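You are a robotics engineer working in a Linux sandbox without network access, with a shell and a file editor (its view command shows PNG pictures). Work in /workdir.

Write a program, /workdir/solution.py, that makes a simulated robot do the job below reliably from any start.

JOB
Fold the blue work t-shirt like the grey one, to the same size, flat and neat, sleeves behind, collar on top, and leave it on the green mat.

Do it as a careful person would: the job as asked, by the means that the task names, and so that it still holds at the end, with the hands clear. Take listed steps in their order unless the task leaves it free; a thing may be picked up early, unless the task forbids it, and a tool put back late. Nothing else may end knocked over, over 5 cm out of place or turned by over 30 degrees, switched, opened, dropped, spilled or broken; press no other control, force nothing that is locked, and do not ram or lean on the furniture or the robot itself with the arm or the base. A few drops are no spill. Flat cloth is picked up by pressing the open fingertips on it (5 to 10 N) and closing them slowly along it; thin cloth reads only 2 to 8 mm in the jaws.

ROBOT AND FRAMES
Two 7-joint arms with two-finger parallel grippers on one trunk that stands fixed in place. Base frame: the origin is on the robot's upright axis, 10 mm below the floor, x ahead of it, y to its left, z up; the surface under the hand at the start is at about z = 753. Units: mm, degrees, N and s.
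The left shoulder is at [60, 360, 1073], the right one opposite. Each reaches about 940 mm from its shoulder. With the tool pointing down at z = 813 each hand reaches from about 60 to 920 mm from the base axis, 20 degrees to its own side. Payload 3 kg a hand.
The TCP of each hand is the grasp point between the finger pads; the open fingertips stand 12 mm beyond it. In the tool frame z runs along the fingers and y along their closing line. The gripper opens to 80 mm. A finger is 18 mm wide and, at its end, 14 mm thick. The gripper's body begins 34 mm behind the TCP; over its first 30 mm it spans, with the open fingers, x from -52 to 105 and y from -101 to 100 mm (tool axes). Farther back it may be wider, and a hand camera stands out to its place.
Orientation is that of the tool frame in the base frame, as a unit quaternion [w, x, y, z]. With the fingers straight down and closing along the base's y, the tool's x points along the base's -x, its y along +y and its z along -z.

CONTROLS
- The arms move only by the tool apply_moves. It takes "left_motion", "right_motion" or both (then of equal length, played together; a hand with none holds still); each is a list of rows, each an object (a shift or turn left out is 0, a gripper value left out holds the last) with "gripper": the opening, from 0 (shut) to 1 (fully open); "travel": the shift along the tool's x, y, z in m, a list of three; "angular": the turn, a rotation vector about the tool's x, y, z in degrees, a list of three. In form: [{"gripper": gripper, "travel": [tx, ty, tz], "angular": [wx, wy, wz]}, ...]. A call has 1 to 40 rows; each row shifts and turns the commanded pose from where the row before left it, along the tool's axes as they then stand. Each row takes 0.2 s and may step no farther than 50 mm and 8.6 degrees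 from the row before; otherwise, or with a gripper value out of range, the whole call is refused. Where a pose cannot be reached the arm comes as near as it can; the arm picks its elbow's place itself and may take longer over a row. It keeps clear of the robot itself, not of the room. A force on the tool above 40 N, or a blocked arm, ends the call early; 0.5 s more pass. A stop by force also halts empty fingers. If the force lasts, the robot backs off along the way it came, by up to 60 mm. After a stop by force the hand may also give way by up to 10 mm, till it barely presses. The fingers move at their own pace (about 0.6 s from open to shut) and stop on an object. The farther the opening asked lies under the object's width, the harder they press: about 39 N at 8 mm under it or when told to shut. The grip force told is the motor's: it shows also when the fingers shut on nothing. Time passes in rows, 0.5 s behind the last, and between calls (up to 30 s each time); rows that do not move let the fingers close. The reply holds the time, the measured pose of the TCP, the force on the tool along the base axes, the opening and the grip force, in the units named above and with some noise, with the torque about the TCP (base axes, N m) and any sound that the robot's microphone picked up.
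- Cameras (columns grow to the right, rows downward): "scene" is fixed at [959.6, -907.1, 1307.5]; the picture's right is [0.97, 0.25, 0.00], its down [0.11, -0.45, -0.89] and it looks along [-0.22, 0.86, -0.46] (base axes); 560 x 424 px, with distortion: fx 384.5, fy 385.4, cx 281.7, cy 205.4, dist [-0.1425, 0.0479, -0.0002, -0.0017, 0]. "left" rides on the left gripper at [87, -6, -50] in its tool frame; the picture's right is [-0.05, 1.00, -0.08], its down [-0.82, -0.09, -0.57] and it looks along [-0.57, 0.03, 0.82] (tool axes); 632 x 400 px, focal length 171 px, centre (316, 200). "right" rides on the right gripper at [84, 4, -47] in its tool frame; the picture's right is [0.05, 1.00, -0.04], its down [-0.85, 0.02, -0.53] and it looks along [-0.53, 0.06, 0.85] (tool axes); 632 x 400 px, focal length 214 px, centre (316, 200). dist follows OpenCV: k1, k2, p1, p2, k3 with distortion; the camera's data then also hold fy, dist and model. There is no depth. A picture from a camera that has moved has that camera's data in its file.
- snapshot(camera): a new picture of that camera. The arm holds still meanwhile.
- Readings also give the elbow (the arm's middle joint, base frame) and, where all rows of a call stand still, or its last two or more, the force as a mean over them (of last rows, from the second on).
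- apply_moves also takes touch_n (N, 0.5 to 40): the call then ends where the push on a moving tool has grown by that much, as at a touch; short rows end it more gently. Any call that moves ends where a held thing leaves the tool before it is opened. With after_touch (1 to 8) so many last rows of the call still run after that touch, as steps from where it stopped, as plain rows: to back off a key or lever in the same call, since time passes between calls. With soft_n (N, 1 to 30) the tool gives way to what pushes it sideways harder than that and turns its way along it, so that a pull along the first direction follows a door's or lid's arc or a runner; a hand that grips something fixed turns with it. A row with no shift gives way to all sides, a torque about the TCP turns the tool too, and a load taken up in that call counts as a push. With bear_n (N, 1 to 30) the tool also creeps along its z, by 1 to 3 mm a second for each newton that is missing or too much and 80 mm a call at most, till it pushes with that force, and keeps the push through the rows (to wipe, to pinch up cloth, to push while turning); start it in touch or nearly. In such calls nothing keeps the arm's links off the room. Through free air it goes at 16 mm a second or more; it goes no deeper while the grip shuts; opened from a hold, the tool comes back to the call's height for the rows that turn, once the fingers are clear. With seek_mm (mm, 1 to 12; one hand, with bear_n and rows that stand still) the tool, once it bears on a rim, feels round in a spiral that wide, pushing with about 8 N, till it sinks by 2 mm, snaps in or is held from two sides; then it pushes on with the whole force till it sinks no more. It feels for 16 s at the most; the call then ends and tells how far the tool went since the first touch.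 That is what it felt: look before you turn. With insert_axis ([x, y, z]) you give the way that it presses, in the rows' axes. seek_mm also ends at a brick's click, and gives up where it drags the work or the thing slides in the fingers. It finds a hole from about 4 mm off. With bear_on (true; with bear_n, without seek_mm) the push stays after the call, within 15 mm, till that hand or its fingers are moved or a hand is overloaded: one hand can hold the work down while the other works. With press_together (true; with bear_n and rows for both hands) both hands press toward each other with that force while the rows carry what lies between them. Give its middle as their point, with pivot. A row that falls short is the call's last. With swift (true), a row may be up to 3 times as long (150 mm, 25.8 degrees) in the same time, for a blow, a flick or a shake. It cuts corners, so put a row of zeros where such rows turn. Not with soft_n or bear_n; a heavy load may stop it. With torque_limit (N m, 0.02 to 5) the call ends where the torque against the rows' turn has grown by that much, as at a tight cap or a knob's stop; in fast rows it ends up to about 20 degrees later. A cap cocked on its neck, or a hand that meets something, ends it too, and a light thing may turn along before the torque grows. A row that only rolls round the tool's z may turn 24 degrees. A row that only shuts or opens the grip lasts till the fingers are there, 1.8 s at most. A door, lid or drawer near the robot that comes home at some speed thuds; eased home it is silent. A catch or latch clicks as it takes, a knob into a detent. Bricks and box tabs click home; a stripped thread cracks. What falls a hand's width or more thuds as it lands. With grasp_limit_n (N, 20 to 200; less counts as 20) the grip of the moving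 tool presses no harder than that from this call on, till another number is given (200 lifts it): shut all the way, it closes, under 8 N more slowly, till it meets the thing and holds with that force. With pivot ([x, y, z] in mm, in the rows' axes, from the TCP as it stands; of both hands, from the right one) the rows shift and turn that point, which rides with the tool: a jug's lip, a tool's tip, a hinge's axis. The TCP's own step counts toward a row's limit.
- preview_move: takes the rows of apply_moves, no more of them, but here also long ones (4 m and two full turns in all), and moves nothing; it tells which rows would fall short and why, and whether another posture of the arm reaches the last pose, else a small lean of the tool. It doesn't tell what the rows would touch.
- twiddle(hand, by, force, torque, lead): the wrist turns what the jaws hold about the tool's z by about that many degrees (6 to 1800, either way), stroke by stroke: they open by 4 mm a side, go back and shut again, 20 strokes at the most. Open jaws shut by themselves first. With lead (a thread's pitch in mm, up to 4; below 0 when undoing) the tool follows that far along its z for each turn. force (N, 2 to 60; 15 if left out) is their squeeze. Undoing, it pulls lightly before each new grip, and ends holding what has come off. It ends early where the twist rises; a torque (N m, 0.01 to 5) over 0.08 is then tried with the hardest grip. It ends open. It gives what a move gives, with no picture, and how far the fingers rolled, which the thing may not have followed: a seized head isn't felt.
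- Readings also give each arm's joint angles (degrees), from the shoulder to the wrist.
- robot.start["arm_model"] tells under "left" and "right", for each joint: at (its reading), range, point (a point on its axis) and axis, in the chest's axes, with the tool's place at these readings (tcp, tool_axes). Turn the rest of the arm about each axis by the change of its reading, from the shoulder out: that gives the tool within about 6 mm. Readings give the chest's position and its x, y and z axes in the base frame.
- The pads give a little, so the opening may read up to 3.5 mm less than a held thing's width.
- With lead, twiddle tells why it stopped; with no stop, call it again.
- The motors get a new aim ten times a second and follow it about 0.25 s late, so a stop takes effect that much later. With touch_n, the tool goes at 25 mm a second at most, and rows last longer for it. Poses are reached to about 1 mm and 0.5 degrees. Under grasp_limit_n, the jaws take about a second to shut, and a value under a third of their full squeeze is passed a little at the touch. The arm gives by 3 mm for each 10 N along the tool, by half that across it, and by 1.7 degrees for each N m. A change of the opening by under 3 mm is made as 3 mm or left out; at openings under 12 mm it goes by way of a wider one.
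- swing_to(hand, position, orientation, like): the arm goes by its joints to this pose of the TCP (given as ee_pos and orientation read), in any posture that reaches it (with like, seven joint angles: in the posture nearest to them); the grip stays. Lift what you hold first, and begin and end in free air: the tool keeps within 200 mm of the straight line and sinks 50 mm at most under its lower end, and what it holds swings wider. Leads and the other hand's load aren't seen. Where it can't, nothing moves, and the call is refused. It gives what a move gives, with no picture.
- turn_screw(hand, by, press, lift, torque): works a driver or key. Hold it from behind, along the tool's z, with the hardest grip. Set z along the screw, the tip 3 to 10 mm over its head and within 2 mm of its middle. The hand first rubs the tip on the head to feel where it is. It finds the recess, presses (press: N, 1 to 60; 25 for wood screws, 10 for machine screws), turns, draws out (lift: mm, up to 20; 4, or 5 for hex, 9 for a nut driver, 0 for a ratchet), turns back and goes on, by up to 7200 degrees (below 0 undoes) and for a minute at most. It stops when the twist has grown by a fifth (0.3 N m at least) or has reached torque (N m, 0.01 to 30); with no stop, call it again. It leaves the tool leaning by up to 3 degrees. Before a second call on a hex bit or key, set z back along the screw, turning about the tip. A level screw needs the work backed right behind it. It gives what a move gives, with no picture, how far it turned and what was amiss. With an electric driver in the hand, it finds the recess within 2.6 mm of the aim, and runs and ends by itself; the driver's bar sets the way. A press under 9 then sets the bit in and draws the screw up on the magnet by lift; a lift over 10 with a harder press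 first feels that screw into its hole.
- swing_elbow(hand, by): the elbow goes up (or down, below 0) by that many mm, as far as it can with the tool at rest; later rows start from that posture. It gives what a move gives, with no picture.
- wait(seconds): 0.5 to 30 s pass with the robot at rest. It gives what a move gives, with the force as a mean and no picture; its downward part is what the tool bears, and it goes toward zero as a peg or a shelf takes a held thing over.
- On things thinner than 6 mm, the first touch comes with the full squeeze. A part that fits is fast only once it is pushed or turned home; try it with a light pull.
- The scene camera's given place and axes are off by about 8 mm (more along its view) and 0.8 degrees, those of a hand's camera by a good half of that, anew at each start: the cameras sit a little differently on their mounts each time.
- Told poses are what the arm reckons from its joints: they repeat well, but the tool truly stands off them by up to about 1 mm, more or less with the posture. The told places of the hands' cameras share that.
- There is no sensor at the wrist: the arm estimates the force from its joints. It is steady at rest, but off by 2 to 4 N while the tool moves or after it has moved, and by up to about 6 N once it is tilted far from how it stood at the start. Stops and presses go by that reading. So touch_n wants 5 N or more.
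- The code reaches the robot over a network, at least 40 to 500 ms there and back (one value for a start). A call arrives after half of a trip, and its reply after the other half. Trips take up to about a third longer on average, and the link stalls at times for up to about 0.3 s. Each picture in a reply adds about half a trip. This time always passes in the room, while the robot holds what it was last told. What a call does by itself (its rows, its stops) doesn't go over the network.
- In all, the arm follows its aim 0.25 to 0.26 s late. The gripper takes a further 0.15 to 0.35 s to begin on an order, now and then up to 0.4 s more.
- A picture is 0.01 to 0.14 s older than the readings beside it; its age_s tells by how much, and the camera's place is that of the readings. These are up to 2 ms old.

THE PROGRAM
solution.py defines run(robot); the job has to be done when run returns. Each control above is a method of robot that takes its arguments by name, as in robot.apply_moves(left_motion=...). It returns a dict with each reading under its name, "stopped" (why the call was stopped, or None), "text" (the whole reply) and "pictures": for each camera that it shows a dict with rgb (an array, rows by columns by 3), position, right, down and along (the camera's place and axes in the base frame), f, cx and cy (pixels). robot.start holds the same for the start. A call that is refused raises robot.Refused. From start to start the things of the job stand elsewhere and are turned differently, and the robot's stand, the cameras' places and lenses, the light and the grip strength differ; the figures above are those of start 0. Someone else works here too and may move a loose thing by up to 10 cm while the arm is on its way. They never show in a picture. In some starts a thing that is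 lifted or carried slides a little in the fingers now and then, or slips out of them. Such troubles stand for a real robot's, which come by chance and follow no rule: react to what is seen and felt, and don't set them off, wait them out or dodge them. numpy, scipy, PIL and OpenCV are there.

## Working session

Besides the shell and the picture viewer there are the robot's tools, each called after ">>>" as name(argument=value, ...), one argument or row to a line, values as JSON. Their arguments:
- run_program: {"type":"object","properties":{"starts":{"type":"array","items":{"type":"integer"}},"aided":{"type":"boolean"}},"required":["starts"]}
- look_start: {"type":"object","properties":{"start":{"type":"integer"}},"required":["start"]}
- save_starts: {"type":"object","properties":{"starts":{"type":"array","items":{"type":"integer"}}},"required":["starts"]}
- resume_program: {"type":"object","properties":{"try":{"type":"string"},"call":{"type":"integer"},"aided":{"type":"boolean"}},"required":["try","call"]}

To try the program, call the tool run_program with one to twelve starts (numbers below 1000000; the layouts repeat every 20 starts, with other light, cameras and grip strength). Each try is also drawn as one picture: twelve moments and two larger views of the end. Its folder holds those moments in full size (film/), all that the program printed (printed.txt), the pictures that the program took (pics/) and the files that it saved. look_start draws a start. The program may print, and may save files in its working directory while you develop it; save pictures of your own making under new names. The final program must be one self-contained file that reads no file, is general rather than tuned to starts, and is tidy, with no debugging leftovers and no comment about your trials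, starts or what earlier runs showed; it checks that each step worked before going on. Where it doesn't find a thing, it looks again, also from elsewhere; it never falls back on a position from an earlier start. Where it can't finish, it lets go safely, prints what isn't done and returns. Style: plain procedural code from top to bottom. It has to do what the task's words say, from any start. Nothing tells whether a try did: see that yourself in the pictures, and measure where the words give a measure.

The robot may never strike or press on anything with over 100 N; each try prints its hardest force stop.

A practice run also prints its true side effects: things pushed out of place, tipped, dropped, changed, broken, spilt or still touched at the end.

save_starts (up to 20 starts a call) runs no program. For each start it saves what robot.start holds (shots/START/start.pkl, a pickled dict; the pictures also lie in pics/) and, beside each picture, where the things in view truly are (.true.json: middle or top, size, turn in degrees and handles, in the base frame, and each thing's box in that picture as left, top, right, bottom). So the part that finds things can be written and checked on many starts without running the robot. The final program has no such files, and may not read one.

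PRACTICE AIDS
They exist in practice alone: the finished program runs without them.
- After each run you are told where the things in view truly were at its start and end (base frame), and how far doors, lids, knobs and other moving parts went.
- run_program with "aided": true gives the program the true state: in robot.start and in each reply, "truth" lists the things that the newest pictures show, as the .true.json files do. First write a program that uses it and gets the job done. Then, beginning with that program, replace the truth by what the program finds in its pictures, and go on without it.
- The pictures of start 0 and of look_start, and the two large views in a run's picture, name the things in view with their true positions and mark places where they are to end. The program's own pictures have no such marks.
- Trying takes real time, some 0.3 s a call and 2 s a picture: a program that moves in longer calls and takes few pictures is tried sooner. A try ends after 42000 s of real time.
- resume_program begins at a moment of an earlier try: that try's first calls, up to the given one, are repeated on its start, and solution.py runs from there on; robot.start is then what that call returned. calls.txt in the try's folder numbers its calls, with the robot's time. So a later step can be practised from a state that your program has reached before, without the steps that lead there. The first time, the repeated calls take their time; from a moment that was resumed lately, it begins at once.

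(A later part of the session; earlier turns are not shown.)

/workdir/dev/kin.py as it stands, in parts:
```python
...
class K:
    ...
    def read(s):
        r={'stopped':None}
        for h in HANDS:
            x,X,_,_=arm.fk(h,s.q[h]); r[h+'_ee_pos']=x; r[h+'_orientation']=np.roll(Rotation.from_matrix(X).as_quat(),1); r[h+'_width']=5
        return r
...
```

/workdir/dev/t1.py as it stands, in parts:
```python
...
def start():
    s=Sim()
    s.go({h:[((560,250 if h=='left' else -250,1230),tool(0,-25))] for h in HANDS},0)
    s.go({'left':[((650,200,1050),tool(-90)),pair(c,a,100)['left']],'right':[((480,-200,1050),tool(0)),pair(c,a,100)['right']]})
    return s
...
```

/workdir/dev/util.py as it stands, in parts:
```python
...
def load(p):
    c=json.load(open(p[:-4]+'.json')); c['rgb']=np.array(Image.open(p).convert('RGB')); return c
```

>>> resume_program(
  try="059_start319",
  call=66,
)

```text
start 319: the program ran to its end; ended at 130 s after 2 calls; force stops 1, the hardest at 48 N; side effects: wt shirt is still touched; picture: runs/063_start319/film.png
truly, at the start (base frame, mm): green mat top [429.0, -473.0, 734.0], turned -101.0 degrees; blue work t-shirt middle [623.0, 182.0, 735.0], its own corners (two of the hem, then the upper outer ends) [[554.0, 514.0, 733.0], [718.0, 52.0, 739.0], [659.0, -215.0, 732.0], [817.0, 492.0, 732.0]], the middle of its top edge [866.0, 110.0, 733.0], 75% lying open
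truly, at the end (base frame, mm): green mat top [429.0, -473.0, 734.0], turned -101.0 degrees; blue work t-shirt middle [581.0, -58.0, 736.0], its own corners (two of the hem, then the upper outer ends) [[702.0, 275.0, 733.0], [503.0, 327.0, 740.0], [260.0, -152.0, 735.0], [482.0, -204.0, 732.0]], the middle of its top edge [573.0, -364.0, 736.0], 68% lying open
126.9 None [580.2, 272.2, 749.9] [-1.9, 1.1, 0.6] [17.2, 32.9, -6.3, 128.8, 10.1, 18.6, -100.7] [459.4, -312.8, 751.3] [-1.0, -0.2, -0.7] [9.7, 22.6, -1.4, 152.1, 6.9, 5.4, -75.5] [0.0, -0.623, 0.783, 0.001]
128.8 stopped in row 3 (right hand): the force on the tool passed its limit at 48 N (the readings are from after the stop); the commanded pose is now the measured one [581.9, 271.9, 746.2] [-0.8, 0.9, 2.2] [17.0, 33.5, -6.0, 128.3, 10.1, 18.4, -100.4] [459.8, -312.4, 748.1] [1.1, -0.4, 3.9] [9.5, 23.2, -1.2, 151.9, 6.9, 4.8, -75.5] [0.001, -0.623, 0.783, 0.001]
130.0 None [582.3, 271.9, 745.4] [-2.3, 1.4, 7.9] [17.0, 33.7, -6.0, 128.1, 10.0, 18.4, -100.4] [459.8, -312.4, 748.0] [0.3, 1.1, 5.1] [9.5, 23.3, -1.2, 152.0, 6.9, 4.6, -75.5] [0.002, -0.622, 0.783, -0.001]
```

```bash
cd /workdir && cat > solution.py <<'EOF'
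def show(tag, r):
    print(tag, (r["stopped"] or "")[:85], *[r["right"+k] for k in ("_ee_pos","_wrist_force","_joint angles")])
def run(robot):
    show("up", robot.apply_moves(right_motion=[{"travel":[0,0,-0.02]}]))
    for i in range(5):
        show("air", robot.apply_moves(right_motion=[{"angular":[-1.5,0,0]}]))
    show("back", robot.apply_moves(right_motion=[{"angular":[7.5,0,0]}]))
    for i in range(5):
        show("air2", robot.apply_moves(right_motion=[{"angular":[1.5,0,0]}]))
EOF
python3 - <<'EOF'
import pickle
r=pickle.load(open('/workdir/shots/19/start.pkl','rb'))
m=r['arm_model']['right']
print([ (j['range']) for j in (m['joints'] if 'joints' in m else [])] or m)
EOF
```

```text
{'at': [-8.93, -10.24, 0.75, 145.62, 0.2, 44.61, -8.31], 'range': [[-164.0, 164.0], [-99.0, 99.0], [-164.0, 164.0], [6.0, 174.0], [-164.0, 164.0], [-33.0, 179.0], [-209.0, 119.0]], 'point': [[60.0, -360.0, 0.0], [60.0, -360.0, 0.0], [4.5, -351.3, 311.0], [84.9, -362.8, 325.6], [409.9, -410.1, 110.2], [409.9, -410.1, 110.2], [497.0, -422.8, 3.3]], 'axis': [[0.0, 0.0, 1.0], [0.1551, 0.9879, 0.0], [-0.1756, 0.0276, 0.9841], [0.1423, 0.9898, -0.0023], [0.695, -0.1016, -0.7118], [0.1448, 0.9895, 0.0001], [0.0001, 0.0001, -1.0]], 'slides': [False, False, False, False, False, False, False], 'tcp': [497.0, -422.8, -96.7], 'tool_axes': [[-1.0, 0.0002, -0.0001], [0.0002, 1.0, 0.0001], [0.0001, 0.0001, -1.0]]}
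```

>>> resume_program(
  try="059_start319",
  call=66,
)

```text
start 319: the program ran to its end; ended at 136 s after 12 calls; force stops 0; side effects: none; picture: runs/064_start319/film.png
truly, at the start (base frame, mm): green mat top [429.0, -473.0, 734.0], turned -101.0 degrees; blue work t-shirt middle [623.0, 182.0, 735.0], its own corners (two of the hem, then the upper outer ends) [[554.0, 514.0, 733.0], [718.0, 52.0, 739.0], [659.0, -215.0, 732.0], [817.0, 492.0, 732.0]], the middle of its top edge [866.0, 110.0, 733.0], 75% lying open
truly, at the end (base frame, mm): green mat top [429.0, -473.0, 734.0], turned -101.0 degrees; blue work t-shirt middle [581.0, -58.0, 736.0], its own corners (two of the hem, then the upper outer ends) [[702.0, 274.0, 733.0], [500.0, 327.0, 739.0], [260.0, -152.0, 735.0], [482.0, -204.0, 732.0]], the middle of its top edge [573.0, -364.0, 736.0], 68% lying open
up  [459.0, -312.9, 771.4] [1.4, -0.7, -1.3] [10.6, 18.4, -2.5, 153.4, 6.2, 8.2, -74.9]
air  [459.3, -313.0, 771.4] [2.3, 0.0, 0.0] [9.4, 18.4, -1.6, 152.5, 6.6, 10.7, -75.6]
air  [459.3, -313.0, 771.3] [0.4, -0.2, -2.3] [8.5, 18.4, -0.9, 151.8, 7.1, 12.5, -76.3]
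air  [459.4, -312.7, 771.2] [-0.1, 0.9, -2.0] [7.7, 18.5, -0.3, 150.9, 7.7, 14.9, -77.1]
air  [460.2, -312.6, 771.2] [0.0, -0.4, -1.3] [7.1, 18.6, 0.1, 149.9, 8.1, 17.1, -77.6]
air  [459.0, -312.5, 771.0] [-2.6, -1.0, -0.4] [6.8, 18.7, 0.3, 149.4, 8.2, 18.8, -77.8]
back  [459.2, -312.5, 771.2] [0.9, -0.8, -0.9] [10.6, 18.4, -2.5, 153.4, 5.4, 8.3, -74.1]
air2  [459.3, -312.9, 771.3] [-0.5, -1.5, 0.6] [10.8, 18.5, -2.7, 154.2, 5.3, 5.8, -74.0]
air2  [459.2, -312.7, 771.5] [0.7, -1.1, -0.6] [12.2, 18.7, -3.9, 155.0, 4.8, 3.4, -73.1]
air2  [459.5, -312.6, 772.1] [0.6, -1.1, -0.7] [14.1, 18.8, -5.4, 155.7, 4.4, 1.5, -72.3]
air2  [459.1, -312.3, 772.1] [1.1, -1.2, -1.0] [14.7, 19.0, -5.8, 156.5, 4.4, -1.1, -72.1]
air2  [459.8, -312.8, 772.1] [-1.4, -0.4, -0.3] [16.5, 19.5, -7.3, 157.0, 4.3, -3.5, -71.5]
```

```bash
cd /workdir && cat > solution.py <<'EOF'
def show(tag, r):
    print(tag, (r["stopped"] or "")[:85], *[r["right"+k] for k in ("_ee_pos","_wrist_force","_joint angles")])
def run(robot):
    show("pitch", robot.apply_moves(right_motion=[{"travel":[0,0,-0.003]}]+[{"angular":[0,-6,0]}]*2))
    for i in range(2):
        show("bear", robot.apply_moves(left_motion=[{"gripper":0.75}]*3, right_motion=[{"gripper":0.75}]*3, bear_n=7))
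EOF
```

```text
(no output)
```

>>> resume_program(
  try="059_start319",
  call=66,
)

```text
start 319: the program ran to its end; ended at 130 s after 3 calls; force stops 0; side effects: wt shirt is still touched; picture: runs/065_start319/film.png
truly, at the start (base frame, mm): green mat top [429.0, -473.0, 734.0], turned -101.0 degrees; blue work t-shirt middle [623.0, 182.0, 735.0], its own corners (two of the hem, then the upper outer ends) [[554.0, 514.0, 733.0], [718.0, 52.0, 739.0], [659.0, -215.0, 732.0], [817.0, 492.0, 732.0]], the middle of its top edge [866.0, 110.0, 733.0], 75% lying open
truly, at the end (base frame, mm): green mat top [429.0, -473.0, 734.0], turned -101.0 degrees; blue work t-shirt middle [581.0, -58.0, 736.0], its own corners (two of the hem, then the upper outer ends) [[702.0, 274.0, 733.0], [500.0, 327.0, 740.0], [260.0, -152.0, 735.0], [482.0, -204.0, 732.0]], the middle of its top edge [573.0, -364.0, 736.0], 68% lying open
pitch  [459.3, -312.7, 754.9] [-0.6, -0.2, 1.8] [-24.3, 25.1, 27.3, 153.7, 14.4, 0.9, -91.1]
bear  [459.5, -312.4, 751.3] [0.5, -0.7, -0.2] [-24.2, 25.9, 27.1, 153.4, 14.2, 0.4, -91.1]
bear  [460.1, -311.4, 749.2] [-3.0, 0.1, 9.7] [-23.5, 26.4, 26.7, 153.4, 14.2, -0.4, -90.9]
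```

```bash
cd /workdir && cp dev/sol_059.py solution.py && wc -l solution.py
```

```text
849 solution.py
```

```bash
cd /workdir && cmp dev/sol_059.py solution.py && echo same && grep -nE "open\(|pickle|truth|import " solution.py; python3 - <<'EOF'
import ast,re
s=open('/workdir/solution.py').read(); t=ast.parse(s)
names=[n.name for n in t.body if isinstance(n,ast.FunctionDef)]+[x.id for n in t.body if isinstance(n,ast.Assign) for g in n.targets for x in ast.walk(g) if isinstance(x,ast.Name)]
print('unused:',[n for n in names if len(re.findall(r'\b%s\b'%n,s))<2])
EOF
```

```text
same
11:from types import SimpleNamespace
13:import cv2
14:import numpy as np
15:from scipy import ndimage
16:from scipy.optimize import least_squares
17:from scipy.spatial.transform import Rotation
unused: ['run']
```

>>> run_program(
  starts=[300,301,302,303,304,305,306,307,308,309],
)

```text
start 300: the program ran to its end; ended at 213 s after 121 calls; force stops 0; side effects: none; picture: runs/066_start300/film.png
truly, at the start (base frame, mm): green mat top [629.0, -207.0, 753.0], turned -80.0 degrees; blue work t-shirt middle [614.0, 452.0, 753.0], its own corners (two of the hem, then the upper outer ends) [[422.0, 732.0, 752.0], [751.0, 368.0, 758.0], [799.0, 99.0, 751.0], [674.0, 812.0, 751.0]], the middle of its top edge [866.0, 478.0, 752.0], 75% lying open
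truly, at the end (base frame, mm): green mat top [629.0, -207.0, 753.0], turned -80.0 degrees; blue work t-shirt middle [614.0, -209.0, 765.0], its own corners (two of the hem, then the upper outer ends) [[705.0, -136.0, 761.0], [757.0, -263.0, 763.0], [682.0, -169.0, 774.0], [740.0, -199.0, 756.0]], the middle of its top edge [805.0, -204.0, 755.0], 30% lying open
folded shirt: 302 x 376 mm, grey one: 289 x 364 mm

start 301: the program ran to its end; ended at 244 s after 122 calls; force stops 0; side effects: none; picture: runs/066_start301/film.png
truly, at the start (base frame, mm): green mat top [501.0, -274.0, 750.0], turned -96.0 degrees; blue work t-shirt middle [604.0, 376.0, 751.0], its own corners (two of the hem, then the upper outer ends) [[496.0, 698.0, 749.0], [713.0, 258.0, 755.0], [686.0, -14.0, 748.0], [760.0, 707.0, 748.0]], the middle of its top edge [853.0, 333.0, 749.0], 75% lying open
truly, at the end (base frame, mm): green mat top [501.0, -274.0, 750.0], turned -96.0 degrees; blue work t-shirt middle [467.0, -284.0, 763.0], its own corners (two of the hem, then the upper outer ends) [[584.0, -259.0, 755.0], [594.0, -371.0, 753.0], [541.0, -225.0, 778.0], [552.0, -300.0, 762.0]], the middle of its top edge [652.0, -324.0, 752.0], 28% lying open
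folded shirt: 274 x 366 mm, grey one: 287 x 361 mm

start 302: the program ran to its end; ended at 210 s after 124 calls; force stops 0; side effects: none; picture: runs/066_start302/film.png
truly, at the start (base frame, mm): green mat top [519.0, -269.0, 739.0], turned -87.0 degrees; blue work t-shirt middle [609.0, 381.0, 739.0], its own corners (two of the hem, then the upper outer ends) [[483.0, 696.0, 738.0], [725.0, 269.0, 744.0], [713.0, -2.0, 737.0], [745.0, 720.0, 737.0]], the middle of its top edge [861.0, 353.0, 737.0], 74% lying open
truly, at the end (base frame, mm): green mat top [519.0, -269.0, 739.0], turned -87.0 degrees; blue work t-shirt middle [509.0, -273.0, 751.0], its own corners (two of the hem, then the upper outer ends) [[626.0, -215.0, 744.0], [651.0, -329.0, 745.0], [587.0, -237.0, 762.0], [617.0, -299.0, 755.0]], the middle of its top edge [689.0, -280.0, 740.0], 28% lying open
folded shirt: 284 x 359 mm, grey one: 282 x 345 mm

start 303: the program ran to its end; ended at 234 s after 123 calls; force stops 0; side effects: none; picture: runs/066_start303/film.png
truly, at the start (base frame, mm): green mat top [622.0, -221.0, 750.0], turned -77.0 degrees; blue work t-shirt middle [517.0, 462.0, 750.0], its own corners (two of the hem, then the upper outer ends) [[315.0, 734.0, 749.0], [658.0, 383.0, 755.0], [717.0, 117.0, 748.0], [563.0, 824.0, 748.0]], the middle of its top edge [768.0, 498.0, 748.0], 75% lying open
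truly, at the end (base frame, mm): green mat top [622.0, -221.0, 750.0], turned -77.0 degrees; blue work t-shirt middle [599.0, -229.0, 761.0], its own corners (two of the hem, then the upper outer ends) [[714.0, -147.0, 757.0], [759.0, -265.0, 756.0], [627.0, -159.0, 763.0], [697.0, -232.0, 761.0]], the middle of its top edge [784.0, -208.0, 751.0], 29% lying open
folded shirt: 295 x 379 mm, grey one: 294 x 365 mm

start 304: the program ran to its end; ended at 217 s after 126 calls; force stops 0; side effects: none; picture: runs/066_start304/film.png
truly, at the start (base frame, mm): green mat top [475.0, -225.0, 752.0], turned -90.0 degrees; blue work t-shirt middle [582.0, 461.0, 752.0], its own corners (two of the hem, then the upper outer ends) [[385.0, 737.0, 751.0], [721.0, 380.0, 757.0], [775.0, 112.0, 750.0], [634.0, 823.0, 750.0]], the middle of its top edge [833.0, 493.0, 750.0], 75% lying open
truly, at the end (base frame, mm): green mat top [475.0, -225.0, 752.0], turned -90.0 degrees; blue work t-shirt middle [450.0, -237.0, 765.0], its own corners (two of the hem, then the upper outer ends) [[556.0, -202.0, 768.0], [608.0, -298.0, 760.0], [514.0, -180.0, 783.0], [540.0, -247.0, 772.0]], the middle of its top edge [630.0, -279.0, 753.0], 27% lying open
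folded shirt: 276 x 358 mm, grey one: 286 x 355 mm

start 305: the program ran to its end; ended at 225 s after 125 calls; force stops 0; side effects: none; picture: runs/066_start305/film.png
truly, at the start (base frame, mm): green mat top [595.0, -70.0, 741.0], turned -75.0 degrees; blue work t-shirt middle [506.0, 561.0, 742.0], its own corners (two of the hem, then the upper outer ends) [[301.0, 831.0, 740.0], [647.0, 484.0, 746.0], [709.0, 218.0, 739.0], [548.0, 924.0, 739.0]], the middle of its top edge [756.0, 600.0, 740.0], 75% lying open
truly, at the end (base frame, mm): green mat top [595.0, -70.0, 741.0], turned -75.0 degrees; blue work t-shirt middle [588.0, -71.0, 754.0], its own corners (two of the hem, then the upper outer ends) [[670.0, 1.0, 750.0], [724.0, -129.0, 750.0], [683.0, -43.0, 764.0], [695.0, -67.0, 750.0]], the middle of its top edge [776.0, -37.0, 743.0], 31% lying open
folded shirt: 290 x 376 mm, grey one: 288 x 358 mm

start 306: the program ran to its end; ended at 248 s after 122 calls; force stops 0; side effects: none; picture: runs/066_start306/film.png
truly, at the start (base frame, mm): green mat top [561.0, -234.0, 738.0], turned -81.0 degrees; blue work t-shirt middle [549.0, 433.0, 739.0], its own corners (two of the hem, then the upper outer ends) [[337.0, 699.0, 738.0], [692.0, 360.0, 743.0], [760.0, 96.0, 737.0], [582.0, 798.0, 737.0]], the middle of its top edge [798.0, 479.0, 737.0], 75% lying open
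truly, at the end (base frame, mm): green mat top [561.0, -234.0, 738.0], turned -81.0 degrees; blue work t-shirt middle [550.0, -241.0, 753.0], its own corners (two of the hem, then the upper outer ends) [[649.0, -205.0, 751.0], [689.0, -298.0, 744.0], [638.0, -226.0, 769.0], [649.0, -237.0, 753.0]], the middle of its top edge [725.0, -235.0, 740.0], 28% lying open
folded shirt: 288 x 357 mm, grey one: 286 x 357 mm

start 307: the program ran to its end; ended at 243 s after 124 calls; force stops 0; side effects: none; picture: runs/066_start307/film.png
truly, at the start (base frame, mm): green mat top [512.0, -275.0, 751.0], turned -84.0 degrees; blue work t-shirt middle [564.0, 397.0, 751.0], its own corners (two of the hem, then the upper outer ends) [[423.0, 706.0, 750.0], [685.0, 291.0, 756.0], [687.0, 19.0, 749.0], [684.0, 743.0, 749.0]], the middle of its top edge [817.0, 381.0, 750.0], 75% lying open
truly, at the end (base frame, mm): green mat top [512.0, -275.0, 751.0], turned -84.0 degrees; blue work t-shirt middle [510.0, -279.0, 763.0], its own corners (two of the hem, then the upper outer ends) [[606.0, -235.0, 766.0], [630.0, -357.0, 761.0], [618.0, -246.0, 771.0], [604.0, -252.0, 755.0]], the middle of its top edge [692.0, -247.0, 753.0], 29% lying open
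folded shirt: 280 x 356 mm, grey one: 280 x 347 mm

start 308: the program ran to its end; ended at 240 s after 125 calls; force stops 0; side effects: none; picture: runs/066_start308/film.png
truly, at the start (base frame, mm): green mat top [475.0, -190.0, 740.0], turned -89.0 degrees; blue work t-shirt middle [503.0, 440.0, 740.0], its own corners (two of the hem, then the upper outer ends) [[350.0, 742.0, 739.0], [628.0, 339.0, 745.0], [641.0, 66.0, 738.0], [609.0, 789.0, 738.0]], the middle of its top edge [756.0, 433.0, 738.0], 75% lying open
truly, at the end (base frame, mm): green mat top [475.0, -190.0, 740.0], turned -89.0 degrees; blue work t-shirt middle [469.0, -192.0, 752.0], its own corners (two of the hem, then the upper outer ends) [[558.0, -165.0, 750.0], [574.0, -249.0, 743.0], [587.0, -192.0, 743.0], [565.0, -170.0, 742.0]], the middle of its top edge [663.0, -184.0, 741.0], 30% lying open
folded shirt: 276 x 376 mm, grey one: 287 x 364 mm

start 309: the program ran to its end; ended at 221 s after 122 calls; force stops 0; side effects: none; picture: runs/066_start309/film.png
truly, at the start (base frame, mm): green mat top [569.0, -286.0, 749.0], turned -83.0 degrees; blue work t-shirt middle [550.0, 388.0, 749.0], its own corners (two of the hem, then the upper outer ends) [[386.0, 685.0, 748.0], [679.0, 292.0, 754.0], [701.0, 20.0, 747.0], [644.0, 741.0, 747.0]], the middle of its top edge [803.0, 391.0, 748.0], 75% lying open
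truly, at the end (base frame, mm): green mat top [569.0, -286.0, 749.0], turned -83.0 degrees; blue work t-shirt middle [552.0, -294.0, 762.0], its own corners (two of the hem, then the upper outer ends) [[695.0, -206.0, 756.0], [695.0, -354.0, 768.0], [619.0, -261.0, 762.0], [642.0, -294.0, 754.0]], the middle of its top edge [723.0, -295.0, 751.0], 27% lying open
folded shirt: 272 x 340 mm, grey one: 282 x 347 mm
```

```bash
cd /workdir && cmp solution.py runs/066_start300/solution.py && cmp solution.py runs/059_start310/solution.py && echo "final file is the one tried" && python3 dev/endm.py runs/066* && python3 - <<'EOF'
import glob,re,numpy as np
a=np.array([list(map(int,re.findall(r'\d+',open(p).read()))) for p in sorted(glob.glob('runs/059*/printed.txt')+glob.glob('runs/066*/printed.txt'))])
print(len(a),a.min(0),a.max(0),a.mean(0)); d=100*(a[:,:2]/a[:,2:]-1); print(d.min(0).round(1),d.max(0).round(1))
EOF
```

```text
final file is the one tried
20 [268 340 277 341] [307 379 294 365] [285.05 359.45 284.8  353.6 ]
[-5.3 -2. ] [8.5 5. ]
```

View /workdir/pics/t.png

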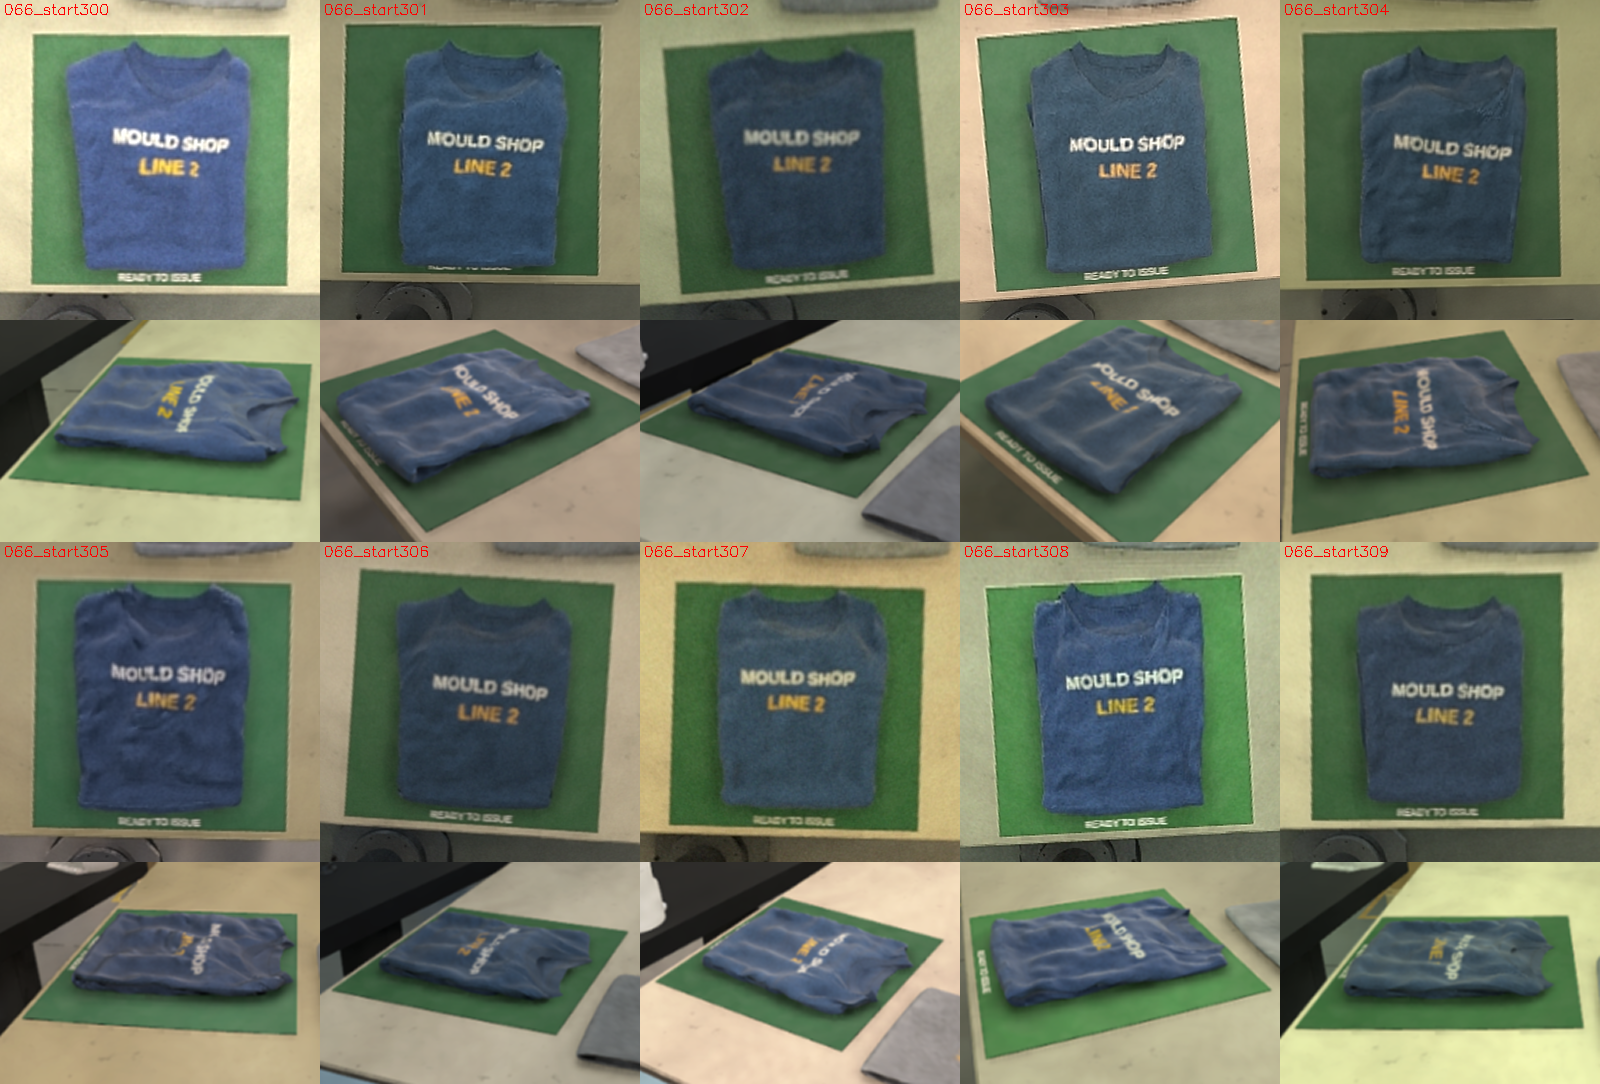

